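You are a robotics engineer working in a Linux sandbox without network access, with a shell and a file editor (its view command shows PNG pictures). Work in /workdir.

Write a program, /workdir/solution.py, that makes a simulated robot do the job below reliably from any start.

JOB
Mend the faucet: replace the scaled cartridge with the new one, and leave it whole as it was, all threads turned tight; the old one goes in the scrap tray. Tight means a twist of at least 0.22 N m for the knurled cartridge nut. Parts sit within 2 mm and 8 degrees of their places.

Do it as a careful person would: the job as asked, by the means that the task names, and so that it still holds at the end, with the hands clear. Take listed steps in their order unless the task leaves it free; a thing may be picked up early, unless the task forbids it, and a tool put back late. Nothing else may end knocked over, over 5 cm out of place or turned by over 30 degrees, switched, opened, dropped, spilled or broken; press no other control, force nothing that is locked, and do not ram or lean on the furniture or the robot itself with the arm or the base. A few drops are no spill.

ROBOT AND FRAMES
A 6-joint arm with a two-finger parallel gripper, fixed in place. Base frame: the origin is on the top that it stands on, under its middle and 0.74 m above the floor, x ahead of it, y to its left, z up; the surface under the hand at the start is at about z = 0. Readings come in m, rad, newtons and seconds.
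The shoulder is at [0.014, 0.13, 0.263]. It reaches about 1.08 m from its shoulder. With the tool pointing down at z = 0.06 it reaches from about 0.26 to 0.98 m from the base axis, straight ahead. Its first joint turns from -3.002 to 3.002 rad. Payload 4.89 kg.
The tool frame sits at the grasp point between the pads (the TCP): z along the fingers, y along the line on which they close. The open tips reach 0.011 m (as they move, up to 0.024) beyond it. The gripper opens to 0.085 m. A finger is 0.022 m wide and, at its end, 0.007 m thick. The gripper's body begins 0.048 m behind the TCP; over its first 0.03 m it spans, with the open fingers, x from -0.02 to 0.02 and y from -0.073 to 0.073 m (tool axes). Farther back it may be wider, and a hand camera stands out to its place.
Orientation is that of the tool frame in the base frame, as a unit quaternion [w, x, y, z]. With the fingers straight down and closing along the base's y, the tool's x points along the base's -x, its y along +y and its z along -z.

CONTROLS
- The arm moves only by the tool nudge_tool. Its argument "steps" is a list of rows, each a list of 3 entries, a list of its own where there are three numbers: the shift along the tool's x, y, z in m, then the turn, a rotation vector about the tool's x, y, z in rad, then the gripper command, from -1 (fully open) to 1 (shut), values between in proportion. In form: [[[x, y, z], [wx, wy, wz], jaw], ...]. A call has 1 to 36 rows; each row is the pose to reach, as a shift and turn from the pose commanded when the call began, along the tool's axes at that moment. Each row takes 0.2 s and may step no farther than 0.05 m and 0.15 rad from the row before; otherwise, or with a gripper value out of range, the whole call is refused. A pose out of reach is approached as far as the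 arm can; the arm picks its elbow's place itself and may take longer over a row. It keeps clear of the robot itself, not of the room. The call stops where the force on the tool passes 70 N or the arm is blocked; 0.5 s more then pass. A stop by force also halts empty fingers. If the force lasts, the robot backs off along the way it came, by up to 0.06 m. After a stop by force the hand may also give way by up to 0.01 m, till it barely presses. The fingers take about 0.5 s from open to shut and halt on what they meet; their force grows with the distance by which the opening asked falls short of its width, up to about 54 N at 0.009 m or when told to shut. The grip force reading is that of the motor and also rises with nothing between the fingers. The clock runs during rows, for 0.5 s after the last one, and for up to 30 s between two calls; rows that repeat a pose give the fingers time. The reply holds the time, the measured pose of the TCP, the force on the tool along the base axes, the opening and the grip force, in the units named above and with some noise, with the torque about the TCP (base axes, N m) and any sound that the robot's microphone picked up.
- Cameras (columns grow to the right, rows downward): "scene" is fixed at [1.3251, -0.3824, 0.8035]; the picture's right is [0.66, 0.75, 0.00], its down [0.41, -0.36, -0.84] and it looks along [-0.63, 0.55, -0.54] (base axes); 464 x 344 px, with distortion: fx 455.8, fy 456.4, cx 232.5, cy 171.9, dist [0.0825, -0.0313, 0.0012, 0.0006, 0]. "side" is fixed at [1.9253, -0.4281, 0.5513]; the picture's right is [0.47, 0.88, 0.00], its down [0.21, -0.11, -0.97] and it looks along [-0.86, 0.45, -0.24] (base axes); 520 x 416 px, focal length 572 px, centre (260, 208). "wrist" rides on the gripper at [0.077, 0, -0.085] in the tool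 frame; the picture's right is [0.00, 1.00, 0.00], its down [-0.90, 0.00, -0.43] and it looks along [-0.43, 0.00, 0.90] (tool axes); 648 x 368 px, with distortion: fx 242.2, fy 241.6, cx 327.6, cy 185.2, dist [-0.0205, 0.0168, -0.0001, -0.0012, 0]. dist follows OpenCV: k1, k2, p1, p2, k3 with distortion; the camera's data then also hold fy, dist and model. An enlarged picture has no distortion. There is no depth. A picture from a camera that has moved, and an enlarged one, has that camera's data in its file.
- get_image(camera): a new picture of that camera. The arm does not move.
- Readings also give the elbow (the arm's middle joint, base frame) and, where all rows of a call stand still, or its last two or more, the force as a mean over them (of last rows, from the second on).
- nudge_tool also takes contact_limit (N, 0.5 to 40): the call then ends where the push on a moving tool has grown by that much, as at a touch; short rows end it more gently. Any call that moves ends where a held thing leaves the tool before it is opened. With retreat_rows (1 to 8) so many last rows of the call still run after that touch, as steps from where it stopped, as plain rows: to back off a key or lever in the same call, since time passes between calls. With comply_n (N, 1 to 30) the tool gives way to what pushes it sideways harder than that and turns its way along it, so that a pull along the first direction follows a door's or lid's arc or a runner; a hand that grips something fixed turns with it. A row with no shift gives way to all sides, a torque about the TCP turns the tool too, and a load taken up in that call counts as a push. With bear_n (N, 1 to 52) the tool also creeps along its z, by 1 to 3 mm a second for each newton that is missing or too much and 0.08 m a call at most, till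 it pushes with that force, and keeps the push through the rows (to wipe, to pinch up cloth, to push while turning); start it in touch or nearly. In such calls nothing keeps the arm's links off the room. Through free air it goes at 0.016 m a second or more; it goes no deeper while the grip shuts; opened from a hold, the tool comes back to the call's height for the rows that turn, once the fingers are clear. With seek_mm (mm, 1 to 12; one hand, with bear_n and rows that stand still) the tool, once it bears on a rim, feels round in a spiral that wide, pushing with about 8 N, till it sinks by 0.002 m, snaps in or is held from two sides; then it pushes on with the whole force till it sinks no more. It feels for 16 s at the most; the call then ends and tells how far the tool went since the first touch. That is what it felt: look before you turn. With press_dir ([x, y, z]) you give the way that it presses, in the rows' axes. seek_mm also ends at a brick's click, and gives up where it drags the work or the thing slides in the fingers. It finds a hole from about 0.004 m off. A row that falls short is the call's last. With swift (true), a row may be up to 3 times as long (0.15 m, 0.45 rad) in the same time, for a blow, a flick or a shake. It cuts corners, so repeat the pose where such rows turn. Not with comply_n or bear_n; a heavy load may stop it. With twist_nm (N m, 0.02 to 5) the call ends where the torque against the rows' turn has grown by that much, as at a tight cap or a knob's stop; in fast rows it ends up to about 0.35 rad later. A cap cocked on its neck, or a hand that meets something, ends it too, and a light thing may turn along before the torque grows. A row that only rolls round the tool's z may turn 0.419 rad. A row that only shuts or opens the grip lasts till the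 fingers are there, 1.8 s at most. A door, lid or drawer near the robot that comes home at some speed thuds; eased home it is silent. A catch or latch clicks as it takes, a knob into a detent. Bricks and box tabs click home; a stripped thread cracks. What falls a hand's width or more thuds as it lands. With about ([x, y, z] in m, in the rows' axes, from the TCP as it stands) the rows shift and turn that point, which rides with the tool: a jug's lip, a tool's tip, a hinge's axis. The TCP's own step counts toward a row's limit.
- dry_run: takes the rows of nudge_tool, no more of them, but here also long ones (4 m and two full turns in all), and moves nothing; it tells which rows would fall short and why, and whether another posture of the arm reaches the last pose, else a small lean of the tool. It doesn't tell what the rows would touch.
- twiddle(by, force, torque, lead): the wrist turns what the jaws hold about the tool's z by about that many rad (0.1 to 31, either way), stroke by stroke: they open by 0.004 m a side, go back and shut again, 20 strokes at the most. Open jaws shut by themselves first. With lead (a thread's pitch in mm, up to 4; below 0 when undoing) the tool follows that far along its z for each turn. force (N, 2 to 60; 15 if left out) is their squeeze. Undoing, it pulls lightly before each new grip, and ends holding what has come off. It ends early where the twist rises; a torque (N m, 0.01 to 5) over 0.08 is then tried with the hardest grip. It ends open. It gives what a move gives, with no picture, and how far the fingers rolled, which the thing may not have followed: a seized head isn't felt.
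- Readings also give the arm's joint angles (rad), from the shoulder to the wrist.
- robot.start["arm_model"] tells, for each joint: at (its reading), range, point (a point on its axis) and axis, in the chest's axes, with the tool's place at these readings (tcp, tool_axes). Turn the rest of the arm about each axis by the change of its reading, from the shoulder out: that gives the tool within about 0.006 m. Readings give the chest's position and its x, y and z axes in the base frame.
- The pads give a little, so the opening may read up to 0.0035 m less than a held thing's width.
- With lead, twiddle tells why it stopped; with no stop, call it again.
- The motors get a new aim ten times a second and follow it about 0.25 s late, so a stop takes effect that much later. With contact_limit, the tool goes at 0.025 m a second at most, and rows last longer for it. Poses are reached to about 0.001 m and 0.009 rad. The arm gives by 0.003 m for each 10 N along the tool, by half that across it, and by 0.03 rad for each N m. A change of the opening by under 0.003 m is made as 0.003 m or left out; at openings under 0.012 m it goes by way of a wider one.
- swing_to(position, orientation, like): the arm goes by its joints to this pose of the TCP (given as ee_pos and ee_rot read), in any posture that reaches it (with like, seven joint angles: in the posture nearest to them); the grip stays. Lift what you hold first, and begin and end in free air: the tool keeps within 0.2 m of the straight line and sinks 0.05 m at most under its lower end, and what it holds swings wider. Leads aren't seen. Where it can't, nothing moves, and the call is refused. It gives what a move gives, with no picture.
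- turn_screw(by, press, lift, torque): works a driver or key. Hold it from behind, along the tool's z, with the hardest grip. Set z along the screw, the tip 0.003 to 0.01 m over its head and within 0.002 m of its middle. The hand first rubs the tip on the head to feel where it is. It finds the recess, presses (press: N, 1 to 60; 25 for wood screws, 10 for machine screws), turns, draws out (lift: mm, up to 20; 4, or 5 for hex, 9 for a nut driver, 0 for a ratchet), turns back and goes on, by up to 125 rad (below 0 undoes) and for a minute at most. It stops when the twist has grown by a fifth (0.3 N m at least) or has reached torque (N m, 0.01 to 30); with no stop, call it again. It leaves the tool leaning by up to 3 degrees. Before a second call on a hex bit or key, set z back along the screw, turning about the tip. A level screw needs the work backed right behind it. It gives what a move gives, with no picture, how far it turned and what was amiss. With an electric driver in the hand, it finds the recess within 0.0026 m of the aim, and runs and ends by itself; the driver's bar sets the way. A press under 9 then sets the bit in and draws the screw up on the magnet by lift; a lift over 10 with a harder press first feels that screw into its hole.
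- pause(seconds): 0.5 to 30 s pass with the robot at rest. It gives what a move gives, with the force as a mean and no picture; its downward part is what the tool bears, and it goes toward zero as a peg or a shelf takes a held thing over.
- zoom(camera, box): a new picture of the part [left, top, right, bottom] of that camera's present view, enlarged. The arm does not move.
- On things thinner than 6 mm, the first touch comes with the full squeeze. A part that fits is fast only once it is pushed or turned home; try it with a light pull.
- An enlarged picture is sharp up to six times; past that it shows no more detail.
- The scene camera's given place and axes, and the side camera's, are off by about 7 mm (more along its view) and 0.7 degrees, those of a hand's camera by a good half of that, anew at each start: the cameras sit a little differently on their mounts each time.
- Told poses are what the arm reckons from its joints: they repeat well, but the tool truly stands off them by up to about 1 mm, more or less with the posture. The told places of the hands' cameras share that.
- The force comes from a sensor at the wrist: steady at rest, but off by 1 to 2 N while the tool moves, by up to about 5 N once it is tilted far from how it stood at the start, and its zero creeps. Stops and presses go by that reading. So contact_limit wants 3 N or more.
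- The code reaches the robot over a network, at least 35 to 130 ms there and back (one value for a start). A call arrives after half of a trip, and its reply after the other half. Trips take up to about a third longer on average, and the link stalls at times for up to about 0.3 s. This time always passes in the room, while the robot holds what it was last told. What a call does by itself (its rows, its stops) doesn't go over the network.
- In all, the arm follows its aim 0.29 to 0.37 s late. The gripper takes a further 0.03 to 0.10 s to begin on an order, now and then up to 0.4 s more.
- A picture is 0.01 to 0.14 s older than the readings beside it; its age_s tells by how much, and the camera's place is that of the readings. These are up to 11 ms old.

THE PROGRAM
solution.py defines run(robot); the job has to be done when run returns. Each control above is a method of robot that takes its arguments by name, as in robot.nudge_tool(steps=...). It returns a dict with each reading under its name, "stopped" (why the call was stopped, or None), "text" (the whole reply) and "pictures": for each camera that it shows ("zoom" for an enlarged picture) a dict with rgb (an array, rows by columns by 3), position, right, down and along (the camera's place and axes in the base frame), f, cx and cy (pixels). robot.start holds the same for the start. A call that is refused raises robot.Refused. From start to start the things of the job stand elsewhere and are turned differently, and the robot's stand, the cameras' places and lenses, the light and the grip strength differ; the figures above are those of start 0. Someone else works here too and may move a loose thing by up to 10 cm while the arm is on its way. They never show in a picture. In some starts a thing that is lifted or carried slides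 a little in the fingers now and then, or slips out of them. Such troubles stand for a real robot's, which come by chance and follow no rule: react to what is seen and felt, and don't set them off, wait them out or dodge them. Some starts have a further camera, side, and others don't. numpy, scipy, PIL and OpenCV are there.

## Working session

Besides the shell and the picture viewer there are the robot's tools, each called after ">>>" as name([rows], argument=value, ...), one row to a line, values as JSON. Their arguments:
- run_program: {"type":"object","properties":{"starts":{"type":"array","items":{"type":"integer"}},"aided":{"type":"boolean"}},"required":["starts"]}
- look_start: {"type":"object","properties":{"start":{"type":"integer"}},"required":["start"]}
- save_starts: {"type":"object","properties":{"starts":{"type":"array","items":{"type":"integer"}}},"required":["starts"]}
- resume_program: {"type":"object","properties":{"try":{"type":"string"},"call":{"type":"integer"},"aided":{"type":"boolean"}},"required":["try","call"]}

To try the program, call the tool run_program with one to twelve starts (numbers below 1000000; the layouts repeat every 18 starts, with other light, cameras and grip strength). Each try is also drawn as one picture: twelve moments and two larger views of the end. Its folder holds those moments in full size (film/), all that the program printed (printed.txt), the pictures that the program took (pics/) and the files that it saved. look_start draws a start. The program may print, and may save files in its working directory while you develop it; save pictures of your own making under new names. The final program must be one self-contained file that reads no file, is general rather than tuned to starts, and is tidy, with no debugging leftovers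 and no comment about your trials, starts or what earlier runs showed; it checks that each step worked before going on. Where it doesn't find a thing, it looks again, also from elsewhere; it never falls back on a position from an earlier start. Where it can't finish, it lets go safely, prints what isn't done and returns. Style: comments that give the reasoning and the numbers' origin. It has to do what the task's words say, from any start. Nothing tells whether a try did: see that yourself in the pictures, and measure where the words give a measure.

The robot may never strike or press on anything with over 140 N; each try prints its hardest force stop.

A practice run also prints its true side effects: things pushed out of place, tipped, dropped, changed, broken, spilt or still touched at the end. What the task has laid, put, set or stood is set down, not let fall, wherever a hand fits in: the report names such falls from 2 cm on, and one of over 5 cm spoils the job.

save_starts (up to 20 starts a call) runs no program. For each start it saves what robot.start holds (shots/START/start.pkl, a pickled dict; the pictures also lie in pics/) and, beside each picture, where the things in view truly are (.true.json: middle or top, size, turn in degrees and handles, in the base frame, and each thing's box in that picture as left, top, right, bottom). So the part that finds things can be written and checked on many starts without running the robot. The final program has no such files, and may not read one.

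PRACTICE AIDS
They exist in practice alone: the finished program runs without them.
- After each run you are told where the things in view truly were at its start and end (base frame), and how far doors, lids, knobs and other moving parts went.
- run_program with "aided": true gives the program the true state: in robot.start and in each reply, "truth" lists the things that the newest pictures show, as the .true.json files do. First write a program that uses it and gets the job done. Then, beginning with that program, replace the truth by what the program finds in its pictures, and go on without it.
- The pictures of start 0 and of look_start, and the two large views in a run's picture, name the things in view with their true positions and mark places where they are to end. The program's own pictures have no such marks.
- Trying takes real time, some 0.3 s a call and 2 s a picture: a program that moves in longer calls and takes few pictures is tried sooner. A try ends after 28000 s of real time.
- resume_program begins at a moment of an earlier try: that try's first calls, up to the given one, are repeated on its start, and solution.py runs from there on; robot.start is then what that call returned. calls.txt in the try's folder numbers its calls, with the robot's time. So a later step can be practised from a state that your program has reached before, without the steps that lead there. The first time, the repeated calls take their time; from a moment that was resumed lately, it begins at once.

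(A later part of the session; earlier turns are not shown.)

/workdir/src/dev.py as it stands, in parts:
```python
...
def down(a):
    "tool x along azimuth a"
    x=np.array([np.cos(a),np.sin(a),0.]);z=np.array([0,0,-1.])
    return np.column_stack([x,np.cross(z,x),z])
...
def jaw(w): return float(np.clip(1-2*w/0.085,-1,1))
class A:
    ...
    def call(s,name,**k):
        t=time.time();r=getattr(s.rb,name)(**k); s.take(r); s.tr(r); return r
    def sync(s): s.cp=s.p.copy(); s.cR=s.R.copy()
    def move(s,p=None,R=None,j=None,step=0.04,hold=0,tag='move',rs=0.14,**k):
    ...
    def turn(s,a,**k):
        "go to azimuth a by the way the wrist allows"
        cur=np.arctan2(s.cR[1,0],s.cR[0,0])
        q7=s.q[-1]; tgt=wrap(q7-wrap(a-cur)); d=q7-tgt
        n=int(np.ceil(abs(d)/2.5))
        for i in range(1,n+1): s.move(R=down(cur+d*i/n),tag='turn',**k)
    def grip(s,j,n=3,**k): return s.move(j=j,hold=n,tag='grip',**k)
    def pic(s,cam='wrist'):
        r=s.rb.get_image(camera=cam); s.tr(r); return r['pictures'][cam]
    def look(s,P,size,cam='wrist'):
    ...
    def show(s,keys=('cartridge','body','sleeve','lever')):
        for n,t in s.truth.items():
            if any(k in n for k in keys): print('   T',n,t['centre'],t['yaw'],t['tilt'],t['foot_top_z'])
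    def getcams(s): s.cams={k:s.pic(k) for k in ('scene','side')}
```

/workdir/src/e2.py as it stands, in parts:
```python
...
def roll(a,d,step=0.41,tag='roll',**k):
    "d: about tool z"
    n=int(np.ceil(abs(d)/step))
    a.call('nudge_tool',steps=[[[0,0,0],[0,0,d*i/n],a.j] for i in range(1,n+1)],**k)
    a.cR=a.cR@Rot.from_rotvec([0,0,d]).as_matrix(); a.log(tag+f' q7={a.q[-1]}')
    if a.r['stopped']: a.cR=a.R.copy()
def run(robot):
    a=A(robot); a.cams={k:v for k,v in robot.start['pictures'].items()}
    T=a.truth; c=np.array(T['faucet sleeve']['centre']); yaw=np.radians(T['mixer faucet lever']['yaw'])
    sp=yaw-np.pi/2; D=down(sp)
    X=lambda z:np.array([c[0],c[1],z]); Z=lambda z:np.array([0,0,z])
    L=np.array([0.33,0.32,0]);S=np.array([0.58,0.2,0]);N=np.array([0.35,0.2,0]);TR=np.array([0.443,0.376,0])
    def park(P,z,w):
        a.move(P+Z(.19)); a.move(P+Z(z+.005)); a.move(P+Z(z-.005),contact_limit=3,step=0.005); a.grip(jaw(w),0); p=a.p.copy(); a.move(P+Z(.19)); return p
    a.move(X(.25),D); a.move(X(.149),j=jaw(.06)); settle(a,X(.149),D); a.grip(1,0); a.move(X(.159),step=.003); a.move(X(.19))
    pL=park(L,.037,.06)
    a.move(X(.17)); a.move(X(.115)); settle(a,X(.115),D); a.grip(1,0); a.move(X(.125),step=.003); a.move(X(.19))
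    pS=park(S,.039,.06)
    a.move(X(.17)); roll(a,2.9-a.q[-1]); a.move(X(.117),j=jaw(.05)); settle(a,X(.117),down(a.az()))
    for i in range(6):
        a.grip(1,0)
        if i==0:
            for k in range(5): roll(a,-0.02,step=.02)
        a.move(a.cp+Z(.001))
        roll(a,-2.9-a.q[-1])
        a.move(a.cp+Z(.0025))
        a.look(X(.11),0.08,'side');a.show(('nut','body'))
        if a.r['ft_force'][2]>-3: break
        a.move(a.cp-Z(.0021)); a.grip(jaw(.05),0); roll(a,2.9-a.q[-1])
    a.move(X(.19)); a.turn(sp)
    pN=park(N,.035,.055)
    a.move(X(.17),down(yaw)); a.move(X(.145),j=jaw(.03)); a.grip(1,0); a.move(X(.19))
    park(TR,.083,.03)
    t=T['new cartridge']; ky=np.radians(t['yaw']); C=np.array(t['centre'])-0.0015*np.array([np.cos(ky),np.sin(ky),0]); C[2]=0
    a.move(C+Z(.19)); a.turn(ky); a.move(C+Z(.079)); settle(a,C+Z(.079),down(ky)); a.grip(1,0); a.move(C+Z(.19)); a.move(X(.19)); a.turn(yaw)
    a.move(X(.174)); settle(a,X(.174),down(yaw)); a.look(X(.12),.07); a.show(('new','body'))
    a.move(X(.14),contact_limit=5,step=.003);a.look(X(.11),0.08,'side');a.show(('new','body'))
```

```bash
cd /workdir; d=$(ls -d runs/* | tail -1); grep -v "^move.*gap=0.0[0-9]* gf=0" $d/printed.txt | head -90; tail -1 $d/calls.txt
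```

```text
settle t=5.2 p=472.1 239.4 148.9 d=-0.2 0.0 -0.4 az=-99.1 F=0.6 0.0 -0.7 T=-0.01 0.10 0.00 gap=0.0604 gf=0.1
      resid [ 0.1 -0.6 -0.1] [-0.0037  0.0074  0.0015]
settle t=6.1 p=472.5 240.4 149.0 d=0.3 0.4 -0.4 az=-98.6 F=-0.5 -0.1 -0.5 T=-0.01 -0.07 0.02 gap=0.0604 gf=0.1
      resid [0.5 0.4 0. ] [ 0.0011 -0.0043 -0.007 ]
grip t=7.9 p=472.2 240.5 149.2 d=0.0 0.5 -0.2 az=-98.6 F=0.0 -0.6 -0.2 T=0.07 0.00 0.01 gap=0.042 gf=64.7
move t=9.4 p=472.3 240.3 159.0 d=0.3 0.3 0.0 az=-98.6 F=0.3 -0.1 -0.4 T=0.00 0.04 -0.01 gap=0.042 gf=65.2 heard: pop
move t=10.4 p=471.6 240.2 189.9 d=-0.4 0.2 -0.1 az=-98.6 F=-0.4 -0.5 -0.9 T=0.07 -0.06 -0.01 gap=0.042 gf=64.0
move t=12.1 p=330.0 320.3 189.7 d=0.0 0.3 -0.3 az=-98.6 F=0.1 -0.1 -1.3 T=0.02 0.03 0.00 gap=0.042 gf=64.2
move t=13.7 p=329.4 320.5 42.1 d=-0.6 0.5 0.1 az=-98.6 F=0.3 -0.4 -1.0 T=0.04 0.08 0.01 gap=0.042 gf=64.1
move t=14.9 p=330.3 320.3 37.0 d=0.3 0.3 5.0 az=-98.6 F=-0.3 0.3 0.7 T=-0.05 -0.03 0.01 gap=0.042 gf=64.6 TOUCH
grip t=16.1 p=330.3 320.3 36.9 d=0.0 0.0 -0.1 az=-98.6 F=-0.2 0.2 0.1 T=-0.05 -0.02 0.01 gap=0.0608 gf=0.0
settle t=21.5 p=472.1 240.3 115.6 d=-0.4 -0.3 1.0 az=-99.1 F=0.3 -0.6 -0.5 T=0.07 0.06 0.01 gap=0.0608 gf=0.1
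      resid [0.1 0.3 0.6] [0.003  0.0026 0.0015]
settle t=22.4 p=471.5 239.3 114.3 d=-0.9 -1.0 0.3 az=-99.1 F=0.7 0.1 -0.1 T=-0.03 0.13 0.01 gap=0.0608 gf=0.1
      resid [-0.5 -0.7 -0.7] [0.003  0.0026 0.0015]
grip t=24.2 p=471.5 239.4 114.7 d=-0.9 -0.9 0.7 az=-99.1 F=0.6 -0.1 -0.6 T=-0.02 0.12 0.01 gap=0.0456 gf=64.6 heard: pop
move t=25.7 p=471.1 239.5 125.6 d=-0.9 -0.5 0.6 az=-99.1 F=0.0 0.2 -0.2 T=-0.06 0.00 -0.01 gap=0.0456 gf=65.2
move t=26.9 p=470.9 239.4 190.8 d=-1.1 -0.6 0.8 az=-99.1 F=0.3 -0.2 -1.3 T=0.01 0.05 -0.02 gap=0.0456 gf=64.7
move t=28.4 p=579.0 199.1 190.8 d=-1.0 -0.9 0.8 az=-99.1 F=0.2 -0.3 -0.6 T=0.03 0.05 0.01 gap=0.0456 gf=64.6
move t=29.9 p=578.9 198.8 45.1 d=-1.1 -1.2 1.1 az=-99.1 F=0.1 -0.2 -0.3 T=0.00 0.01 0.01 gap=0.0456 gf=64.9
move t=31.2 p=578.3 198.9 38.5 d=-1.7 -1.1 4.5 az=-99.1 F=-0.2 -0.1 0.0 T=0.05 0.04 -0.01 gap=0.0456 gf=64.5 TOUCH
grip t=32.4 p=579.4 198.6 38.4 d=1.1 -0.3 -0.1 az=-99.1 F=-0.4 0.0 0.4 T=-0.02 -0.05 -0.01 gap=0.0608 gf=0.1
roll q7=2.899 t=38.0 p=472.9 239.8 170.4 d=0.9 -0.2 0.4 az=27.7 F=0.4 -0.2 -0.4 T=0.01 0.06 0.01 gap=0.0608 gf=0.1
settle t=40.1 p=472.1 240.5 117.6 d=1.1 0.6 0.8 az=27.8 F=-0.1 -0.3 -0.1 T=0.05 0.00 0.01 gap=0.0496 gf=0.0
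      resid [0.1 0.5 0.6] [0. 0. 0.]
settle t=41.0 p=471.7 239.5 116.4 d=0.8 0.1 0.2 az=27.8 F=-0.1 0.0 -0.2 T=0.00 -0.01 0.00 gap=0.0496 gf=0.0
      resid [-0.3 -0.5 -0.6] [0. 0. 0.]
grip t=42.8 p=471.1 240.5 116.6 d=0.2 1.1 0.4 az=27.8 F=-0.7 4.2 0.1 T=0.06 0.24 -0.04 gap=0.0395 gf=64.2
roll q7=2.883 t=43.7 p=471.1 240.4 116.6 d=0.2 1.0 0.4 az=28.7 F=-1.6 4.0 0.6 T=-0.17 -0.06 -0.04 gap=0.0395 gf=64.9
roll q7=2.859 t=44.7 p=471.1 240.4 116.6 d=0.2 1.0 0.4 az=30.0 F=-5.5 2.9 1.1 T=-0.26 -0.25 0.05 gap=0.0395 gf=64.5
roll q7=2.841 t=45.6 p=471.1 240.4 116.6 d=0.2 1.0 0.4 az=31.0 F=-4.8 3.4 1.3 T=-0.20 -0.05 0.05 gap=0.0395 gf=64.7
roll q7=2.819 t=46.6 p=471.1 240.4 116.6 d=0.2 1.0 0.4 az=32.4 F=-3.6 1.3 0.0 T=0.09 -0.03 -0.07 gap=0.0395 gf=64.2
roll q7=2.801 t=47.5 p=471.1 240.4 116.6 d=0.2 1.0 0.4 az=33.4 F=-3.5 1.8 -0.4 T=0.20 0.13 -0.08 gap=0.0395 gf=64.1
move t=48.5 p=471.1 240.4 116.6 d=0.2 1.0 -0.6 az=33.5 F=-0.9 4.7 -0.4 T=-0.06 -0.05 -0.04 gap=0.0395 gf=64.4
roll q7=-2.902 t=52.0 p=471.4 239.9 118.0 d=0.5 0.5 0.8 az=0.1 F=-3.8 2.3 0.4 T=-0.08 -0.02 -0.03 gap=0.0395 gf=64.0
move t=52.9 p=471.5 239.9 118.0 d=0.6 0.5 -1.7 az=0.2 F=-2.4 1.9 -4.8 T=0.03 -0.07 -0.03 gap=0.0395 gf=64.7
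   T mixer faucet body [0.466, 0.208, 0.057] -9.0 0 [0.012, 0.102]
   T knurled cartridge nut [0.471, 0.24, 0.106] -36.0 0 [0.094, 0.117]
move t=54.0 p=471.5 239.9 118.0 d=0.6 0.5 0.4 az=0.2 F=-3.9 1.3 0.6 T=0.01 -0.02 -0.02 gap=0.0395 gf=64.6
grip t=55.6 p=471.5 239.9 118.0 d=0.6 0.5 0.4 az=0.2 F=-0.2 -0.2 -0.4 T=0.01 -0.01 0.01 gap=0.0503 gf=0.1
roll q7=2.897 t=59.3 p=472.2 239.4 117.6 d=1.3 0.0 -0.0 az=27.8 F=-0.6 0.0 -0.8 T=0.00 -0.07 0.00 gap=0.0503 gf=0.1
grip t=61.1 p=471.9 240.2 118.0 d=1.0 0.8 0.4 az=27.8 F=1.0 2.5 -0.7 T=-0.17 -0.18 -0.02 gap=0.0391 gf=63.9
move t=62.0 p=471.8 240.2 118.0 d=0.9 0.8 -0.6 az=27.8 F=3.8 2.4 -0.4 T=-0.09 0.04 -0.04 gap=0.0391 gf=64.1
roll q7=-2.902 t=65.9 p=471.9 239.8 119.2 d=1.0 0.4 0.6 az=0.1 F=0.5 0.4 0.2 T=-0.02 0.05 -0.04 gap=0.0391 gf=63.2
move t=66.8 p=471.9 239.8 119.3 d=1.0 0.4 -1.8 az=0.1 F=1.4 0.1 -5.6 T=0.01 0.01 -0.03 gap=0.0391 gf=63.6
   T mixer faucet body [0.466, 0.208, 0.057] -9.0 0 [0.012, 0.102]
   T knurled cartridge nut [0.471, 0.24, 0.107] -63.0 0 [0.096, 0.119]
move t=67.9 p=471.9 239.8 119.3 d=1.0 0.4 0.3 az=0.1 F=-0.3 -0.4 -0.3 T=0.01 0.06 -0.04 gap=0.0391 gf=63.7
grip t=69.0 p=471.9 239.8 119.2 d=1.0 0.4 0.2 az=0.1 F=0.2 0.1 0.0 T=-0.03 0.03 -0.01 gap=0.05 gf=0.0
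roll q7=2.902 t=72.8 p=472.0 239.6 118.9 d=1.1 0.2 -0.1 az=27.5 F=0.3 -0.2 -0.5 T=0.01 0.06 -0.01 gap=0.05 gf=0.1
grip t=74.5 p=471.7 240.1 118.8 d=0.8 0.7 -0.2 az=27.5 F=1.7 3.2 -0.7 T=0.03 0.09 0.00 gap=0.0388 gf=64.9
move t=75.5 p=471.7 240.0 118.8 d=0.8 0.6 -1.2 az=27.5 F=2.1 3.7 -0.8 T=0.01 0.02 0.00 gap=0.0388 gf=64.5
roll q7=-2.899 t=79.3 p=471.8 239.8 120.3 d=0.9 0.4 0.3 az=-0.0 F=-0.1 0.8 -0.2 T=-0.02 0.00 -0.05 gap=0.0388 gf=64.5
move t=80.3 p=471.8 239.8 120.3 d=0.9 0.4 -2.2 az=0.2 F=0.7 0.6 -6.1 T=-0.05 -0.06 -0.03 gap=0.0388 gf=64.3
   T mixer faucet body [0.466, 0.208, 0.057] -9.0 0 [0.012, 0.102]
   T knurled cartridge nut [0.471, 0.24, 0.108] -90.0 0 [0.097, 0.12]
move t=81.3 p=471.8 239.8 120.3 d=0.9 0.4 -0.1 az=0.2 F=-1.2 0.2 -1.0 T=-0.09 -0.05 -0.02 gap=0.0388 gf=64.3
grip t=82.5 p=471.8 239.8 120.3 d=0.9 0.4 -0.1 az=0.2 F=-0.3 0.1 -0.1 T=-0.05 -0.03 -0.01 gap=0.0496 gf=0.1
roll q7=2.906 t=86.2 p=471.8 239.6 120.5 d=0.9 0.2 0.1 az=27.4 F=-0.3 0.0 -0.2 T=-0.02 -0.01 0.01 gap=0.05 gf=0.1
grip t=88.2 p=471.6 240.1 120.6 d=0.7 0.7 0.2 az=27.7 F=-0.2 -0.3 -0.1 T=0.02 -0.02 0.02 gap=0.0391 gf=64.5
move t=90.0 p=471.6 240.1 120.6 d=0.7 0.7 -0.8 az=27.7 F=0.4 0.0 -3.4 T=0.00 -0.04 0.04 gap=0.0391 gf=64.2
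roll q7=-2.902 t=94.6 p=471.9 239.3 121.2 d=1.0 -0.1 -0.2 az=0.1 F=0.2 -0.2 -0.3 T=0.03 0.04 -0.01 gap=0.0388 gf=64.0
move t=95.6 p=472.1 239.4 124.2 d=1.2 0.0 0.3 az=0.0 F=-0.5 0.1 -1.5 T=-0.03 -0.06 0.00 gap=0.0388 gf=64.0
   T mixer faucet body [0.466, 0.208, 0.057] -9.0 0 [0.012, 0.102]
   T knurled cartridge nut [0.471, 0.24, 0.112] -119.0 0 [0.101, 0.124]
move t=96.8 p=472.4 239.7 190.3 d=0.4 -0.3 0.3 az=0.0 F=0.4 -0.1 -1.1 T=0.01 0.05 0.01 gap=0.0388 gf=64.4
turn t=100.2 p=472.7 239.5 190.3 d=0.7 -0.5 0.3 az=-98.8 F=0.2 -0.1 -0.7 T=0.00 0.04 0.00 gap=0.0388 gf=63.8
move t=101.7 p=350.5 199.3 189.7 d=0.5 -0.7 -0.3 az=-99.3 F=-0.1 0.0 -0.7 T=-0.01 0.01 0.01 gap=0.0388 gf=64.8
move t=103.3 p=350.5 200.9 40.4 d=0.5 0.9 0.4 az=-99.3 F=-0.4 -0.1 -0.3 T=0.00 -0.06 0.00 gap=0.0388 gf=63.8
move t=104.5 p=351.1 200.9 35.3 d=1.1 0.9 5.3 az=-99.3 F=0.7 -0.6 -0.1 T=0.07 0.09 0.00 gap=0.0388 gf=64.4 TOUCH
grip t=105.7 p=350.7 200.1 35.3 d=-0.4 -0.8 0.0 az=-99.3 F=0.5 -0.4 0.1 T=0.04 0.08 0.00 gap=0.0547 gf=0.0
grip t=112.6 p=471.8 239.7 145.4 d=-0.2 -0.3 0.4 az=-8.8 F=0.3 -0.3 0.4 T=0.02 0.03 0.01 gap=0.008 gf=64.8
move t=113.8 p=471.5 239.6 190.4 d=-0.5 -0.4 0.4 az=-8.8 F=0.2 -0.6 -0.9 T=0.06 0.04 -0.01 gap=0.008 gf=64.7
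move t=115.3 p=442.0 375.8 190.1 d=-1.0 -0.2 0.1 az=-8.8 F=-0.2 -0.7 -0.3 T=0.09 -0.01 0.01 gap=0.008 gf=64.7
move t=116.7 p=441.7 375.1 88.1 d=-1.3 -0.9 0.1 az=-8.8 F=-0.2 -0.4 -0.3 T=0.03 -0.01 0.01 gap=0.008 gf=64.6
move t=118.1 p=442.3 375.9 83.2 d=-0.7 -0.1 5.2 az=-8.8 F=0.2 -0.3 0.8 T=0.04 0.03 0.02 gap=0.008 gf=64.6 TOUCH
grip t=119.2 p=442.3 375.9 83.2 d=0.0 0.0 0.0 az=-8.8 F=0.4 -0.3 0.3 T=0.02 0.07 0.02 gap=0.0304 gf=0.0
turn t=126.6 p=641.1 344.5 189.9 d=-0.1 0.6 -0.1 az=-142.8 F=-0.2 -0.1 -1.1 T=-0.01 -0.03 -0.01 gap=0.0304 gf=0.1
settle t=128.9 p=641.2 344.7 78.7 d=-0.3 0.5 -0.2 az=-143.2 F=0.5 -0.1 0.0 T=0.00 0.08 0.00 gap=0.0304 gf=0.1
      resid [ 0.002   0.7973 -0.3   ] [-0.0006  0.0019  0.0029]
settle t=129.9 p=640.9 343.4 79.0 d=-0.6 -0.0 -0.2 az=-143.2 F=0.1 -0.7 -0.3 T=0.08 0.02 0.00 gap=0.0304 gf=0.1
      resid [-0.298  -0.5027  0.    ] [-0.0006  0.0019  0.0029]
grip t=131.0 p=640.9 343.6 79.2 d=-0.6 0.2 0.0 az=-143.2 F=0.1 -0.6 -0.5 T=0.06 0.01 0.01 gap=0.008 gf=64.3
move t=132.3 p=640.5 344.5 190.9 d=-0.7 0.6 0.9 az=-143.2 F=-0.1 -0.2 -0.4 T=0.02 0.01 -0.02 gap=0.008 gf=64.4
move t=134.1 p=471.6 240.2 190.2 d=-0.4 0.2 0.2 az=-143.2 F=0.3 -0.4 -0.1 T=0.04 0.06 0.01 gap=0.008 gf=64.9
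turn t=138.2 p=471.4 240.2 190.6 d=-0.6 0.2 0.6 az=-8.9 F=0.0 -0.4 -0.4 T=0.03 0.00 0.00 gap=0.008 gf=64.6
move t=139.2 p=471.8 240.3 174.3 d=-0.2 0.3 0.3 az=-8.9 F=-0.5 -0.5 -0.3 T=0.08 -0.05 0.01 gap=0.008 gf=64.3
settle t=140.1 p=471.8 240.3 174.5 d=-0.4 0.6 0.8 az=-8.9 F=-0.7 -0.6 -0.3 T=0.09 -0.09 0.01 gap=0.008 gf=64.6
      resid [-0.2  0.3  0.5] [ 0.0018 -0.0022 -0.0009]
settle t=141.1 p=472.8 239.9 173.7 d=0.4 0.5 0.5 az=-8.9 F=0.3 -0.5 0.2 T=0.06 0.05 0.00 gap=0.008 gf=64.9
94 144.5 s zoom
```

```bash
cd /workdir; python3 - <<'E'
s=open('src/e2.py').read()
s=s[:s.index('def run')]+'''def run(robot):
    a=A(robot,1); a.call('pause',seconds=0.5); a.sync(); a.getcams()
    c=np.array([0.4716,0.2399]); yaw=np.radians(-9)
    sp=yaw-np.pi/2; D=down(sp)
    X=lambda z:np.array([c[0],c[1],z]); Z=lambda z:np.array([0,0,z])
    L=np.array([0.3303,0.3203,0]);S=np.array([0.579,0.199,0]);N=np.array([0.351,0.2008,0])
    a.grip(jaw(.03),0); a.move(X(.19)); a.move(N+Z(.19),D,j=jaw(.055)); a.move(N+Z(.035)); a.grip(1,0); a.move(N+Z(.19)); a.move(X(.19))
    roll(a,-2.9-a.q[-1]); a.move(X(.14)); a.move(X(.11),contact_limit=4,step=.005); a.look(X(.11),0.08,'side');a.show(('nut','body'))
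    for i in range(3):
        if i: a.grip(jaw(.05),0); roll(a,-2.9-a.q[-1]); a.grip(1,0)
        a.move(a.cp-Z(.002 if i==0 else .0014))
        roll(a,2.9-a.q[-1],twist_nm=0.15)
        a.look(X(.11),0.08,'side');a.show(('nut','body'))
    a.grip(jaw(.05),0); roll(a,-2.9-a.q[-1]); a.grip(1,0);a.move(a.cp-Z(.003))
    for i in range(3):
        roll(a,1.8,step=.05,twist_nm=0.12)
        if a.r['stopped']: break
    for i in range(12):
        roll(a,.01)
        if abs(a.r['ft_torque'][2])>.4: break
    a.look(X(.11),0.08,'side');a.show(('nut','body'))
    a.grip(jaw(.06),0); a.move(X(.19)); a.turn(sp)
    a.move(S+Z(.19)); a.move(S+Z(.039)); a.grip(1,0); a.move(S+Z(.19)); a.move(X(.19)); a.move(X(.15)); a.move(X(.11),contact_limit=4,step=.005)
    a.look(X(.11),0.08,'side');a.show(('sleeve','body'))
    for i in range(5): a.move(a.cp-Z(.002))
    a.move(a.cp+Z(.010)); a.grip(jaw(.06),0); a.look(X(.11),0.08,'side');a.show(('sleeve','body'))
    a.move(X(.19)); a.move(L+Z(.19)); a.move(L+Z(.037)); a.grip(1,0); a.move(L+Z(.19)); a.move(X(.19)); a.move(X(.17)); a.move(X(.14),contact_limit=4,step=.005)
    a.look(X(.11),0.08,'side');a.show(('lever','body'))
    for i in range(5): a.move(a.cp-Z(.002))
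    a.move(a.cp+Z(.010)); a.grip(jaw(.06),0); a.move(X(.22)); a.look(X(.11),0.08,'side');a.show()
'''
open('src/e3.py','w').write(s)
E
cat src/dev.py src/e3.py > solution.py
```

```text
(no output)
```

>>> resume_program(try="runs/009_start1", call=94, aided=true)

```text
start 1: the program ran to its end; ended at 262 s after 84 calls; force stops 0; side effects: none; picture: runs/010_start1/film.png
truly, at the start (base frame, m): mixer faucet body middle [0.467, 0.208, 0.057], turned -9.0 degrees; new cartridge middle [0.64, 0.343, 0.041], turned -143.0 degrees; faucet sleeve middle [0.472, 0.24, 0.105], turned -9.0 degrees; mixer faucet lever middle [0.468, 0.212, 0.137], turned -9.0 degrees; mixer scrap top [0.443, 0.376, 0.016], turned -61.0 degrees; beige work board middle [0.464, 0.282, 0.006], turned 0.0 degrees; scrap tray middle [0.443, 0.376, 0.023], turned -61.0 degrees; mesh strainer middle [0.84, 0.1, 0.01], turned -9.0 degrees
truly, at the end (base frame, m): mixer faucet body middle [0.466, 0.208, 0.057], turned -9.0 degrees; new cartridge middle [0.473, 0.24, 0.107], turned -9.0 degrees; knurled cartridge nut middle [0.471, 0.24, 0.104], turned -124.0 degrees; faucet sleeve middle [0.471, 0.24, 0.105], turned -9.0 degrees; mixer faucet lever middle [0.468, 0.212, 0.138], turned -8.0 degrees; scaled cartridge middle [0.443, 0.376, 0.045], turned -9.0 degrees; mixer scrap top [0.443, 0.376, 0.016], turned -61.0 degrees; beige work board middle [0.464, 0.282, 0.006], turned 0.0 degrees; scrap tray middle [0.443, 0.376, 0.023], turned -61.0 degrees; faucet leaflet middle [0.455, 0.582, 0.133], turned 0.0 degrees; mesh strainer middle [0.84, 0.1, 0.01], turned -9.0 degrees
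ip t=240.8 p=471.2 238.8 116.9 d=0.2 -0.1 1.0 az=-99.0 F=0.1 -0.4 -0.6 T=0.07 0.02 0.00 gap=0.0608 gf=0.1
   T mixer faucet body [0.466, 0.208, 0.057] -9.0 0 [0.012, 0.102]
   T faucet sleeve [0.471, 0.24, 0.105] -9.0 0 [0.088, 0.121]
move t=242.0 p=471.3 239.8 190.4 d=-0.3 -0.1 0.4 az=-99.0 F=0.0 -0.5 -0.6 T=0.07 0.02 -0.01 gap=0.0608 gf=0.0
move t=243.8 p=330.2 320.0 191.3 d=-0.1 -0.3 1.3 az=-99.0 F=0.1 -0.1 -0.5 T=0.03 0.03 -0.01 gap=0.0608 gf=0.1
move t=245.3 p=330.6 321.1 38.0 d=0.3 0.8 1.0 az=-99.0 F=0.2 -0.1 -0.1 T=0.01 0.04 0.02 gap=0.0608 gf=0.0
grip t=247.1 p=330.4 321.0 38.2 d=0.1 0.7 1.2 az=-99.0 F=0.2 0.3 -0.6 T=-0.04 0.03 0.01 gap=0.042 gf=64.6
move t=248.6 p=329.9 320.0 191.3 d=-0.4 -0.3 1.3 az=-99.0 F=0.6 -0.3 -0.8 T=0.04 0.10 -0.01 gap=0.042 gf=65.1
move t=250.4 p=472.3 239.7 190.6 d=0.7 -0.2 0.6 az=-99.0 F=0.5 0.4 -1.5 T=-0.06 0.08 0.00 gap=0.042 gf=65.0
move t=251.3 p=472.1 240.0 170.4 d=0.5 0.1 0.4 az=-99.0 F=0.6 0.0 -0.2 T=0.03 0.09 0.01 gap=0.042 gf=64.2
move t=252.9 p=472.1 240.6 160.2 d=0.5 0.7 20.2 az=-99.0 F=0.6 -0.4 0.4 T=0.14 0.15 0.01 gap=0.042 gf=64.3 TOUCH
   T mixer faucet body [0.466, 0.208, 0.057] -9.0 0 [0.012, 0.102]
   T mixer faucet lever [0.468, 0.212, 0.147] -9.0 0 [0.134, 0.16]
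move t=253.9 p=472.1 240.7 160.1 d=0.0 0.1 1.9 az=-99.0 F=-0.4 -0.2 4.7 T=0.05 0.22 0.00 gap=0.042 gf=64.7
move t=254.9 p=472.0 240.6 160.0 d=-0.1 0.0 3.8 az=-98.9 F=-1.1 1.9 9.4 T=0.10 0.20 -0.01 gap=0.042 gf=64.8
move t=255.8 p=472.0 240.6 160.0 d=-0.1 0.0 5.8 az=-98.9 F=-1.7 1.5 12.3 T=0.15 0.25 -0.01 gap=0.042 gf=65.0
move t=256.8 p=472.0 240.6 155.6 d=-0.1 0.0 3.4 az=-98.9 F=1.1 3.2 -1.3 T=0.17 0.09 0.00 gap=0.042 gf=64.9
move t=257.7 p=471.6 240.9 151.6 d=-0.5 0.3 1.4 az=-98.9 F=1.1 2.9 0.7 T=0.07 0.08 0.00 gap=0.042 gf=65.1
move t=258.6 p=472.1 240.5 159.8 d=0.0 -0.1 -0.4 az=-98.9 F=0.6 4.1 -2.9 T=0.15 0.05 -0.01 gap=0.042 gf=65.0
grip t=260.2 p=472.1 240.5 159.7 d=0.0 -0.1 -0.5 az=-98.9 F=0.3 -0.7 -0.5 T=0.10 0.04 0.01 gap=0.0608 gf=0.1
move t=261.4 p=471.6 239.6 219.8 d=0.0 -0.3 -0.2 az=-98.9 F=0.0 -0.1 -0.3 T=0.01 0.01 -0.01 gap=0.0608 gf=0.0
   T mixer faucet body [0.466, 0.208, 0.057] -9.0 0 [0.012, 0.102]
   T new cartridge [0.473, 0.24, 0.107] -9.0 0 [0.078, 0.136]
   T faucet sleeve [0.471, 0.24, 0.105] -9.0 0 [0.088, 0.121]
   T mixer faucet lever [0.468, 0.212, 0.138] -8.0 0 [0.125, 0.152]
   T knurled cartridge nut [0.471, 0.24, 0.104] -124.0 0 [0.093, 0.116]
   T scaled cartridge [0.443, 0.376, 0.045] -9.0 0 [0.016, 0.074]
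```

```bash
cd /workdir; d=$(ls -d runs/* | tail -1); grep -v "^move.*gap=0.0[0-9]* gf=0" $d/printed.txt | head -75; tail -1 $d/calls.txt
```

```text
grip t=147.1 p=471.9 239.9 145.1 d=0.0 0.0 -0.1 az=-9.1 F=-0.1 -0.4 0.1 T=0.04 -0.02 0.02 gap=0.0304 gf=0.1
grip t=154.0 p=351.0 201.0 35.8 d=0.0 0.2 0.8 az=-98.9 F=1.1 -0.4 0.1 T=0.04 0.12 0.01 gap=0.0388 gf=65.1
move t=155.6 p=350.5 200.8 190.2 d=-0.5 0.0 0.2 az=-98.9 F=0.0 0.4 -0.8 T=-0.06 -0.01 -0.01 gap=0.0388 gf=64.7
move t=157.1 p=471.8 240.4 190.0 d=0.2 0.5 0.0 az=-98.9 F=-0.5 0.1 -1.5 T=-0.03 -0.05 0.00 gap=0.0388 gf=65.0
roll q7=-2.897 t=158.9 p=471.8 240.5 189.4 d=0.2 0.6 -0.6 az=0.0 F=0.0 0.1 -0.4 T=-0.03 0.00 -0.01 gap=0.0388 gf=64.9
move t=160.1 p=471.3 240.1 139.7 d=-0.3 0.2 -0.3 az=0.1 F=0.1 -0.4 -0.7 T=0.06 0.02 0.00 gap=0.0388 gf=64.8
move t=162.0 p=471.7 239.9 120.4 d=0.1 0.0 10.4 az=0.1 F=0.4 -0.6 0.5 T=0.08 0.07 -0.02 gap=0.0388 gf=64.5 TOUCH
   T mixer faucet body [0.466, 0.208, 0.057] -9.0 0 [0.012, 0.102]
   T knurled cartridge nut [0.471, 0.24, 0.109] -119.0 0 [0.097, 0.12]
move t=163.1 p=471.7 239.9 120.3 d=0.0 0.0 1.9 az=0.1 F=-1.4 -0.9 5.4 T=0.07 0.04 -0.01 gap=0.0388 gf=64.9
roll q7=2.897 t=167.3 p=471.5 240.2 119.0 d=-0.2 0.3 0.6 az=28.0 F=-0.3 -0.1 0.4 T=-0.04 -0.08 0.01 gap=0.0388 gf=64.7
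   T mixer faucet body [0.466, 0.208, 0.057] -9.0 0 [0.012, 0.102]
   T knurled cartridge nut [0.471, 0.24, 0.107] -91.0 0 [0.096, 0.119]
grip t=168.5 p=471.5 240.2 118.9 d=-0.2 0.3 0.5 az=28.0 F=-0.2 0.3 0.3 T=-0.05 -0.02 -0.01 gap=0.05 gf=0.0
roll q7=-2.904 t=172.3 p=471.6 240.2 118.5 d=-0.1 0.3 0.1 az=0.5 F=-0.2 0.2 0.7 T=-0.03 -0.03 -0.01 gap=0.05 gf=0.1
grip t=174.1 p=471.7 239.9 118.7 d=0.0 0.0 0.3 az=0.1 F=-0.1 0.0 0.3 T=-0.01 -0.01 -0.01 gap=0.0388 gf=64.5
move t=175.0 p=471.7 239.9 118.7 d=0.0 0.0 1.7 az=0.1 F=-1.9 -0.2 5.7 T=-0.05 0.00 -0.01 gap=0.0388 gf=64.2
roll q7=2.901 t=178.7 p=471.5 240.1 117.7 d=-0.2 0.2 0.7 az=27.8 F=0.9 -1.4 0.0 T=-0.14 0.00 0.00 gap=0.0388 gf=64.0
   T mixer faucet body [0.466, 0.208, 0.057] -9.0 0 [0.012, 0.102]
   T knurled cartridge nut [0.471, 0.24, 0.106] -63.0 0 [0.094, 0.118]
grip t=180.0 p=471.6 240.1 117.6 d=-0.1 0.2 0.6 az=27.8 F=0.3 0.1 -0.7 T=-0.02 0.04 0.01 gap=0.05 gf=0.1
roll q7=-2.904 t=183.8 p=471.7 240.2 117.3 d=0.0 0.3 0.3 az=0.5 F=-0.4 -0.4 -0.2 T=0.04 -0.04 0.00 gap=0.05 gf=0.1
grip t=185.5 p=471.8 239.8 117.5 d=0.1 -0.1 0.5 az=0.2 F=0.2 1.6 -0.9 T=-0.01 0.06 0.03 gap=0.0391 gf=64.6
move t=186.5 p=471.8 239.8 117.5 d=0.1 -0.1 1.9 az=0.2 F=-0.1 -1.0 1.2 T=0.43 0.22 -0.02 gap=0.0391 gf=64.0
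roll q7=2.902 t=190.2 p=471.7 240.3 116.0 d=0.0 0.4 0.4 az=27.7 F=0.0 -0.8 0.0 T=0.17 0.03 0.02 gap=0.0391 gf=64.3
   T mixer faucet body [0.466, 0.208, 0.057] -9.0 0 [0.012, 0.102]
   T knurled cartridge nut [0.471, 0.24, 0.105] -35.0 0 [0.093, 0.116]
grip t=191.5 p=471.7 240.3 116.0 d=0.0 0.4 0.4 az=27.7 F=-0.1 -0.5 -0.3 T=0.07 0.01 0.01 gap=0.05 gf=0.1
roll q7=-2.906 t=195.2 p=471.5 239.8 115.6 d=-0.2 -0.1 0.0 az=0.3 F=0.1 -0.1 -0.3 T=-0.01 0.02 0.00 gap=0.05 gf=0.0
grip t=197.0 p=471.6 239.9 116.0 d=-0.1 0.0 0.4 az=0.2 F=0.2 -0.3 0.0 T=0.01 -0.01 -0.02 gap=0.0395 gf=65.0
move t=197.9 p=471.6 240.0 116.0 d=-0.1 0.1 3.4 az=0.2 F=-2.4 -0.5 8.2 T=-0.08 0.04 -0.03 gap=0.0395 gf=63.8
roll q7=-1.405 t=207.7 p=471.6 239.2 115.5 d=-0.1 -0.7 2.9 az=-85.5 F=-0.1 0.1 1.3 T=0.10 0.09 -0.05 gap=0.0391 gf=62.1 stopped in row 31: the torque grew by the amount asked; the commanded pose is now the measured one
roll q7=-1.4 t=208.7 p=471.6 239.2 115.5 d=-0.1 -0.7 2.9 az=-85.9 F=0.9 -0.7 -0.1 T=0.27 0.13 0.02 gap=0.0391 gf=62.5
roll q7=-1.391 t=209.6 p=471.6 239.2 115.5 d=-0.1 -0.7 2.9 az=-86.4 F=0.7 -1.4 -0.1 T=0.22 0.04 0.13 gap=0.0391 gf=62.7
roll q7=-1.382 t=210.6 p=471.6 239.2 115.5 d=-0.1 -0.7 2.9 az=-86.9 F=0.5 -1.3 0.0 T=0.04 0.10 0.05 gap=0.0391 gf=61.8
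roll q7=-1.374 t=211.5 p=471.6 239.2 115.5 d=-0.1 -0.7 2.9 az=-87.4 F=-0.6 -0.4 0.5 T=-0.01 0.02 0.17 gap=0.0391 gf=61.7
roll q7=-1.367 t=212.4 p=471.6 239.2 115.5 d=-0.1 -0.7 2.9 az=-87.9 F=0.5 -0.1 0.2 T=0.11 0.19 0.18 gap=0.0391 gf=62.4
roll q7=-1.353 t=213.4 p=471.6 239.2 115.5 d=-0.1 -0.7 2.9 az=-88.7 F=0.7 0.2 -0.5 T=0.16 -0.03 0.19 gap=0.0391 gf=62.8
roll q7=-1.347 t=214.3 p=471.6 239.2 115.5 d=-0.1 -0.7 2.9 az=-89.0 F=-1.2 -1.0 1.0 T=-0.05 -0.06 0.13 gap=0.0391 gf=62.0
roll q7=-1.335 t=215.3 p=471.5 239.2 115.5 d=-0.2 -0.7 2.9 az=-89.7 F=-0.2 -1.0 0.0 T=0.14 0.21 0.10 gap=0.0391 gf=62.3
roll q7=-1.33 t=216.2 p=471.5 239.2 115.5 d=-0.2 -0.7 2.9 az=-90.0 F=-1.2 -0.7 -0.2 T=0.00 -0.27 0.22 gap=0.0391 gf=62.3
roll q7=-1.319 t=217.2 p=471.5 239.2 115.5 d=-0.2 -0.7 2.9 az=-90.6 F=2.5 -0.1 -0.6 T=0.10 -0.15 0.27 gap=0.0391 gf=62.3
roll q7=-1.306 t=218.1 p=471.5 239.2 115.5 d=-0.2 -0.7 2.9 az=-91.3 F=-1.1 -1.1 -0.2 T=0.37 -0.63 0.20 gap=0.0391 gf=62.2
roll q7=-1.295 t=219.1 p=471.5 239.2 115.5 d=-0.2 -0.7 2.9 az=-91.9 F=-1.6 -1.1 -0.3 T=0.23 -0.58 0.29 gap=0.0391 gf=61.8
   T mixer faucet body [0.466, 0.208, 0.057] -9.0 0 [0.012, 0.102]
   T knurled cartridge nut [0.471, 0.24, 0.104] -124.0 0 [0.093, 0.116]
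grip t=220.3 p=471.5 239.2 115.5 d=-0.2 -0.7 2.9 az=-92.5 F=0.3 -0.3 -0.5 T=0.05 0.06 0.01 gap=0.06 gf=0.1
turn t=222.5 p=471.2 239.3 193.2 d=-0.4 -0.6 3.2 az=-98.9 F=0.1 -0.4 0.2 T=0.08 0.01 -0.01 gap=0.06 gf=0.1
grip t=227.3 p=578.7 198.6 42.2 d=-0.3 -0.4 3.2 az=-99.0 F=0.3 -1.0 0.5 T=0.14 0.10 0.00 gap=0.0456 gf=64.5
move t=228.8 p=578.4 198.4 193.0 d=-0.6 -0.6 3.0 az=-99.0 F=0.2 0.3 -0.4 T=-0.04 0.04 0.00 gap=0.0456 gf=64.5
move t=230.2 p=470.9 238.7 192.4 d=-0.7 -1.2 2.4 az=-99.0 F=0.8 -0.7 -0.8 T=0.11 0.11 -0.02 gap=0.0456 gf=64.3
move t=231.3 p=471.1 238.9 152.8 d=-0.5 -1.0 2.8 az=-99.0 F=0.2 -0.9 -0.7 T=0.12 0.03 0.02 gap=0.0456 gf=64.8
move t=233.8 p=471.0 238.9 115.9 d=-0.6 -1.0 5.9 az=-99.0 F=0.3 -0.5 -3.4 T=0.06 0.05 0.01 gap=0.0456 gf=64.5 heard: snap TOUCH
   T mixer faucet body [0.466, 0.208, 0.057] -9.0 0 [0.012, 0.102]
   T faucet sleeve [0.471, 0.24, 0.105] -9.0 0 [0.088, 0.121]
move t=234.9 p=471.0 239.0 115.8 d=0.0 0.1 1.9 az=-99.0 F=-2.5 -4.0 2.4 T=0.06 0.10 0.02 gap=0.0456 gf=64.4
move t=235.8 p=471.1 239.0 115.8 d=0.1 0.1 3.9 az=-99.0 F=-4.0 -4.5 7.7 T=0.03 0.16 0.02 gap=0.0456 gf=64.3
move t=236.8 p=471.1 239.0 115.8 d=0.1 0.1 5.9 az=-99.0 F=-5.4 -5.0 12.8 T=0.03 0.19 0.01 gap=0.0456 gf=64.5
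move t=237.7 p=471.1 239.0 115.8 d=0.1 0.1 7.9 az=-99.0 F=-5.6 -2.1 17.9 T=-0.01 0.24 0.02 gap=0.0456 gf=64.6
move t=238.7 p=471.1 239.0 115.8 d=0.1 0.1 9.9 az=-99.0 F=-7.2 -2.9 23.1 T=0.03 0.25 0.01 gap=0.0456 gf=64.9
move t=239.6 p=471.1 239.0 115.8 d=0.1 0.1 -0.1 az=-99.0 F=0.4 -0.5 -3.1 T=0.09 0.04 0.02 gap=0.0456 gf=64.5
grip t=240.8 p=471.2 238.8 116.9 d=0.2 -0.1 1.0 az=-99.0 F=0.1 -0.4 -0.6 T=0.07 0.02 0.00 gap=0.0608 gf=0.1
   T mixer faucet body [0.466, 0.208, 0.057] -9.0 0 [0.012, 0.102]
   T faucet sleeve [0.471, 0.24, 0.105] -9.0 0 [0.088, 0.121]
grip t=247.1 p=330.4 321.0 38.2 d=0.1 0.7 1.2 az=-99.0 F=0.2 0.3 -0.6 T=-0.04 0.03 0.01 gap=0.042 gf=64.6
move t=248.6 p=329.9 320.0 191.3 d=-0.4 -0.3 1.3 az=-99.0 F=0.6 -0.3 -0.8 T=0.04 0.10 -0.01 gap=0.042 gf=65.1
move t=250.4 p=472.3 239.7 190.6 d=0.7 -0.2 0.6 az=-99.0 F=0.5 0.4 -1.5 T=-0.06 0.08 0.00 gap=0.042 gf=65.0
move t=251.3 p=472.1 240.0 170.4 d=0.5 0.1 0.4 az=-99.0 F=0.6 0.0 -0.2 T=0.03 0.09 0.01 gap=0.042 gf=64.2
move t=252.9 p=472.1 240.6 160.2 d=0.5 0.7 20.2 az=-99.0 F=0.6 -0.4 0.4 T=0.14 0.15 0.01 gap=0.042 gf=64.3 TOUCH
   T mixer faucet body [0.466, 0.208, 0.057] -9.0 0 [0.012, 0.102]
   T mixer faucet lever [0.468, 0.212, 0.147] -9.0 0 [0.134, 0.16]
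move t=253.9 p=472.1 240.7 160.1 d=0.0 0.1 1.9 az=-99.0 F=-0.4 -0.2 4.7 T=0.05 0.22 0.00 gap=0.042 gf=64.7
move t=254.9 p=472.0 240.6 160.0 d=-0.1 0.0 3.8 az=-98.9 F=-1.1 1.9 9.4 T=0.10 0.20 -0.01 gap=0.042 gf=64.8
move t=255.8 p=472.0 240.6 160.0 d=-0.1 0.0 5.8 az=-98.9 F=-1.7 1.5 12.3 T=0.15 0.25 -0.01 gap=0.042 gf=65.0
move t=256.8 p=472.0 240.6 155.6 d=-0.1 0.0 3.4 az=-98.9 F=1.1 3.2 -1.3 T=0.17 0.09 0.00 gap=0.042 gf=64.9
178 261.5 s zoom
```

```bash
cd /workdir; python3 - <<'E'
s=open('src/e3.py').read()
s=s[:s.index("    for i in range(3):\n        roll(a,1.8")]+'''    print('SEAT')
    roll(a,1.1,step=.2)
    roll(a,1.0,step=.03,twist_nm=0.2)
    for i in range(22):
        T=[a.call('pause',seconds=.5)['ft_torque'][2] for k in range(2)]
        a.pic('side'); print('    mean',T,a.truth['mixer faucet body']['yaw'],a.truth['knurled cartridge nut']['yaw'])
        if a.truth['mixer faucet body']['yaw']<-12 or 'crack' in a.r['text']: break
        roll(a,.04,step=.02)
        if 'crack' in a.r['text']: break
    a.grip(jaw(.05),0); a.grip(1,0)
    for i in range(8): roll(a,-.04,step=.02)
'''
s=s.replace("        a.look(X(.11),0.08,'side');a.show(('nut','body'))\n","")
open('src/e4.py','w').write(s)
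E
cat src/dev.py src/e4.py > solution.py
```

```text
(no output)
```

>>> resume_program(try="runs/009_start1", call=94, aided=true)

```text
start 1: the program ran to its end; ended at 279 s after 113 calls; force stops 0; side effects: mixer nut is still touched; picture: runs/011_start1/film.png
truly, at the start (base frame, m): mixer faucet body middle [0.467, 0.208, 0.057], turned -9.0 degrees; new cartridge middle [0.64, 0.343, 0.041], turned -143.0 degrees; faucet sleeve middle [0.472, 0.24, 0.105], turned -9.0 degrees; mixer faucet lever middle [0.468, 0.212, 0.137], turned -9.0 degrees; mixer scrap top [0.443, 0.376, 0.016], turned -61.0 degrees; beige work board middle [0.464, 0.282, 0.006], turned 0.0 degrees; scrap tray middle [0.443, 0.376, 0.023], turned -61.0 degrees; mesh strainer middle [0.84, 0.1, 0.01], turned -9.0 degrees
truly, at the end (base frame, m): mixer faucet body middle [0.465, 0.208, 0.057], turned -10.0 degrees; new cartridge middle [0.472, 0.24, 0.107], turned -11.0 degrees; knurled cartridge nut middle [0.471, 0.24, 0.104], turned -144.0 degrees; faucet sleeve middle [0.579, 0.2, 0.029], turned -9.0 degrees; mixer faucet lever middle [0.326, 0.292, 0.025], turned -9.0 degrees; scaled cartridge middle [0.443, 0.376, 0.045], turned -9.0 degrees; mixer scrap top [0.444, 0.376, 0.016], turned -61.0 degrees; beige work board middle [0.464, 0.282, 0.006], turned 0.0 degrees; scrap tray middle [0.444, 0.376, 0.023], turned -61.0 degrees; faucet leaflet middle [0.455, 0.582, 0.133], turned 0.0 degrees; mesh strainer middle [0.84, 0.1, 0.01], turned -9.0 degrees
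0.26 0.94 gap=0.0388 gf=61.4
    mean [0.64, 0.46] -9.0 -138.0
roll q7=-0.976 t=239.4 p=470.8 239.3 111.0 d=-1.0 -0.6 2.7 az=-110.4 F=-1.5 -1.9 2.7 T=-0.06 0.04 1.04 gap=0.0388 gf=61.4
    mean [0.76, 0.4] -10.0 -140.0
roll q7=-0.935 t=242.9 p=470.8 239.3 111.0 d=-1.0 -0.6 2.7 az=-112.6 F=1.0 -0.6 0.1 T=0.20 -0.42 0.92 gap=0.0388 gf=61.5
    mean [0.64, 0.41] -10.0 -141.0
roll q7=-0.899 t=246.4 p=470.7 239.3 111.0 d=-1.1 -0.6 2.7 az=-114.7 F=1.7 -0.6 -0.1 T=0.07 -0.16 1.18 gap=0.0391 gf=61.1
    mean [0.82, 0.71] -10.0 -143.0
roll q7=-0.857 t=249.9 p=470.7 239.3 111.0 d=-1.1 -0.6 2.7 az=-117.1 F=2.7 -0.7 -0.6 T=0.37 0.18 0.92 gap=0.0391 gf=62.3
    mean [0.49, 0.23] -11.0 -145.0
roll q7=-0.822 t=253.4 p=470.7 239.3 111.0 d=-1.1 -0.6 2.7 az=-119.2 F=1.4 -1.5 0.8 T=0.32 0.50 1.32 gap=0.0391 gf=62.3
    mean [1.1, 0.97] -11.0 -147.0
roll q7=-0.778 t=256.9 p=470.8 239.4 111.0 d=-1.0 -0.5 2.7 az=-121.6 F=0.6 -0.4 0.2 T=0.25 0.42 1.29 gap=0.0391 gf=62.3
    mean [0.9, 0.41] -12.0 -149.0
roll q7=-0.733 t=260.6 p=470.8 239.5 111.0 d=-1.0 -0.4 2.7 az=-124.1 F=1.1 -0.1 0.3 T=0.18 0.41 1.04 gap=0.0391 gf=62.8
    mean [0.89, 0.71] -12.0 -151.0
roll q7=-0.7 t=264.1 p=470.9 239.6 111.0 d=-0.9 -0.3 2.7 az=-126.1 F=1.3 -0.3 -0.4 T=0.19 0.25 1.10 gap=0.0395 gf=63.5
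    mean [0.84, 0.78] -13.0 -152.0
grip t=267.6 p=470.8 239.6 110.9 d=-1.0 -0.3 2.6 az=-128.3 F=0.1 -0.1 -0.4 T=0.02 0.02 0.00 gap=0.05 gf=0.0
grip t=269.4 p=470.9 239.6 111.0 d=-0.9 -0.3 2.7 az=-128.0 F=2.1 -0.8 -0.6 T=0.41 0.26 0.01 gap=0.0395 gf=64.9
roll q7=-0.705 t=270.5 p=470.9 239.6 111.0 d=-0.9 -0.3 2.7 az=-125.7 F=0.0 -0.6 -0.3 T=0.12 0.04 -0.08 gap=0.0391 gf=63.1
roll q7=-0.731 t=271.7 p=470.8 239.5 111.0 d=-1.0 -0.4 2.7 az=-124.2 F=-0.5 0.0 -0.1 T=0.10 0.05 -0.44 gap=0.0391 gf=62.0
roll q7=-0.759 t=272.8 p=470.8 239.4 111.0 d=-1.0 -0.5 2.7 az=-122.6 F=-0.3 -0.2 -0.1 T=0.06 -0.01 -0.67 gap=0.0388 gf=61.2
roll q7=-0.792 t=274.0 p=470.8 239.4 111.0 d=-1.0 -0.5 2.7 az=-120.7 F=0.9 0.4 -0.3 T=0.04 0.16 -1.02 gap=0.0388 gf=60.9
roll q7=-0.824 t=275.1 p=470.7 239.3 111.0 d=-1.1 -0.6 2.7 az=-118.8 F=0.9 0.7 -0.6 T=0.10 -0.06 -1.20 gap=0.0388 gf=61.4
roll q7=-0.869 t=276.2 p=470.6 239.3 111.0 d=-1.2 -0.6 2.7 az=-116.2 F=5.9 3.0 -5.4 T=0.33 -0.04 -0.26 gap=0.0388 gf=61.6
roll q7=-0.92 t=277.4 p=470.5 239.0 111.0 d=-1.3 -0.9 2.7 az=-113.4 F=-9.1 -2.9 6.6 T=0.06 0.21 -0.60 gap=0.0391 gf=61.3
roll q7=-0.958 t=278.5 p=470.5 239.2 111.0 d=-1.3 -0.7 2.7 az=-111.1 F=-6.4 -2.0 1.8 T=0.19 0.45 -0.62 gap=0.0391 gf=61.6
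```

```bash
cd /workdir; d=$(ls -d runs/* | tail -1); sed -n '/SEAT/,$p' $d/printed.txt | sed 's/ p=.* az/ az/; s/gap=.*gf=[0-9.]*//'| head -40
```

```text
SEAT
roll q7=-1.808 t=199.7 az=-62.5 F=-3.9 -5.0 8.2 T=0.19 0.10 0.02 
roll q7=-1.337 t=204.2 az=-89.5 F=1.8 -0.4 0.7 T=0.23 0.58 -0.16  stopped in row 17: the torque grew by the amount asked; the commanded pose is now the measured one
    mean [-0.14, -0.13] -9.0 -123.0
roll q7=-1.311 t=207.7 az=-91.0 F=-2.3 -1.2 2.8 T=0.02 -0.07 0.24 
    mean [0.08, 0.06] -9.0 -125.0
roll q7=-1.272 t=211.2 az=-93.2 F=0.1 -0.8 2.0 T=-0.04 0.52 0.31 
    mean [0.27, -0.01] -9.0 -126.0
roll q7=-1.236 t=214.8 az=-95.3 F=1.0 -0.6 0.6 T=-0.01 0.52 0.37 
    mean [0.13, 0.16] -9.0 -128.0
roll q7=-1.199 t=218.3 az=-97.5 F=-2.2 -1.1 1.9 T=0.01 -0.23 0.48 
    mean [0.3, 0.1] -9.0 -129.0
roll q7=-1.161 t=221.8 az=-99.7 F=1.4 -0.7 -0.4 T=0.22 -0.38 0.51 
    mean [0.34, 0.23] -9.0 -131.0
roll q7=-1.121 t=225.3 az=-102.0 F=2.1 -0.5 -0.3 T=0.12 -0.22 0.64 
    mean [0.44, 0.28] -9.0 -133.0
roll q7=-1.087 t=228.8 az=-103.9 F=2.3 -0.4 -0.7 T=0.02 0.50 0.74 
    mean [0.5, 0.32] -9.0 -134.0
roll q7=-1.049 t=232.3 az=-106.0 F=-1.1 -1.5 1.6 T=-0.01 0.40 0.81 
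    mean [0.53, 0.31] -9.0 -136.0
roll q7=-1.011 t=235.8 az=-108.3 F=-1.5 -1.4 1.3 T=-0.02 -0.26 0.94 
    mean [0.64, 0.46] -9.0 -138.0
roll q7=-0.976 t=239.4 az=-110.4 F=-1.5 -1.9 2.7 T=-0.06 0.04 1.04 
    mean [0.76, 0.4] -10.0 -140.0
roll q7=-0.935 t=242.9 az=-112.6 F=1.0 -0.6 0.1 T=0.20 -0.42 0.92 
    mean [0.64, 0.41] -10.0 -141.0
roll q7=-0.899 t=246.4 az=-114.7 F=1.7 -0.6 -0.1 T=0.07 -0.16 1.18 
    mean [0.82, 0.71] -10.0 -143.0
roll q7=-0.857 t=249.9 az=-117.1 F=2.7 -0.7 -0.6 T=0.37 0.18 0.92 
    mean [0.49, 0.23] -11.0 -145.0
roll q7=-0.822 t=253.4 az=-119.2 F=1.4 -1.5 0.8 T=0.32 0.50 1.32 
    mean [1.1, 0.97] -11.0 -147.0
roll q7=-0.778 t=256.9 az=-121.6 F=0.6 -0.4 0.2 T=0.25 0.42 1.29 
    mean [0.9, 0.41] -12.0 -149.0
roll q7=-0.733 t=260.6 az=-124.1 F=1.1 -0.1 0.3 T=0.18 0.41 1.04 
    mean [0.89, 0.71] -12.0 -151.0
roll q7=-0.7 t=264.1 az=-126.1 F=1.3 -0.3 -0.4 T=0.19 0.25 1.10 
    mean [0.84, 0.78] -13.0 -152.0
grip t=267.6 az=-128.3 F=0.1 -0.1 -0.4 T=0.02 0.02 0.00 
grip t=269.4 az=-128.0 F=2.1 -0.8 -0.6 T=0.41 0.26 0.01 
```

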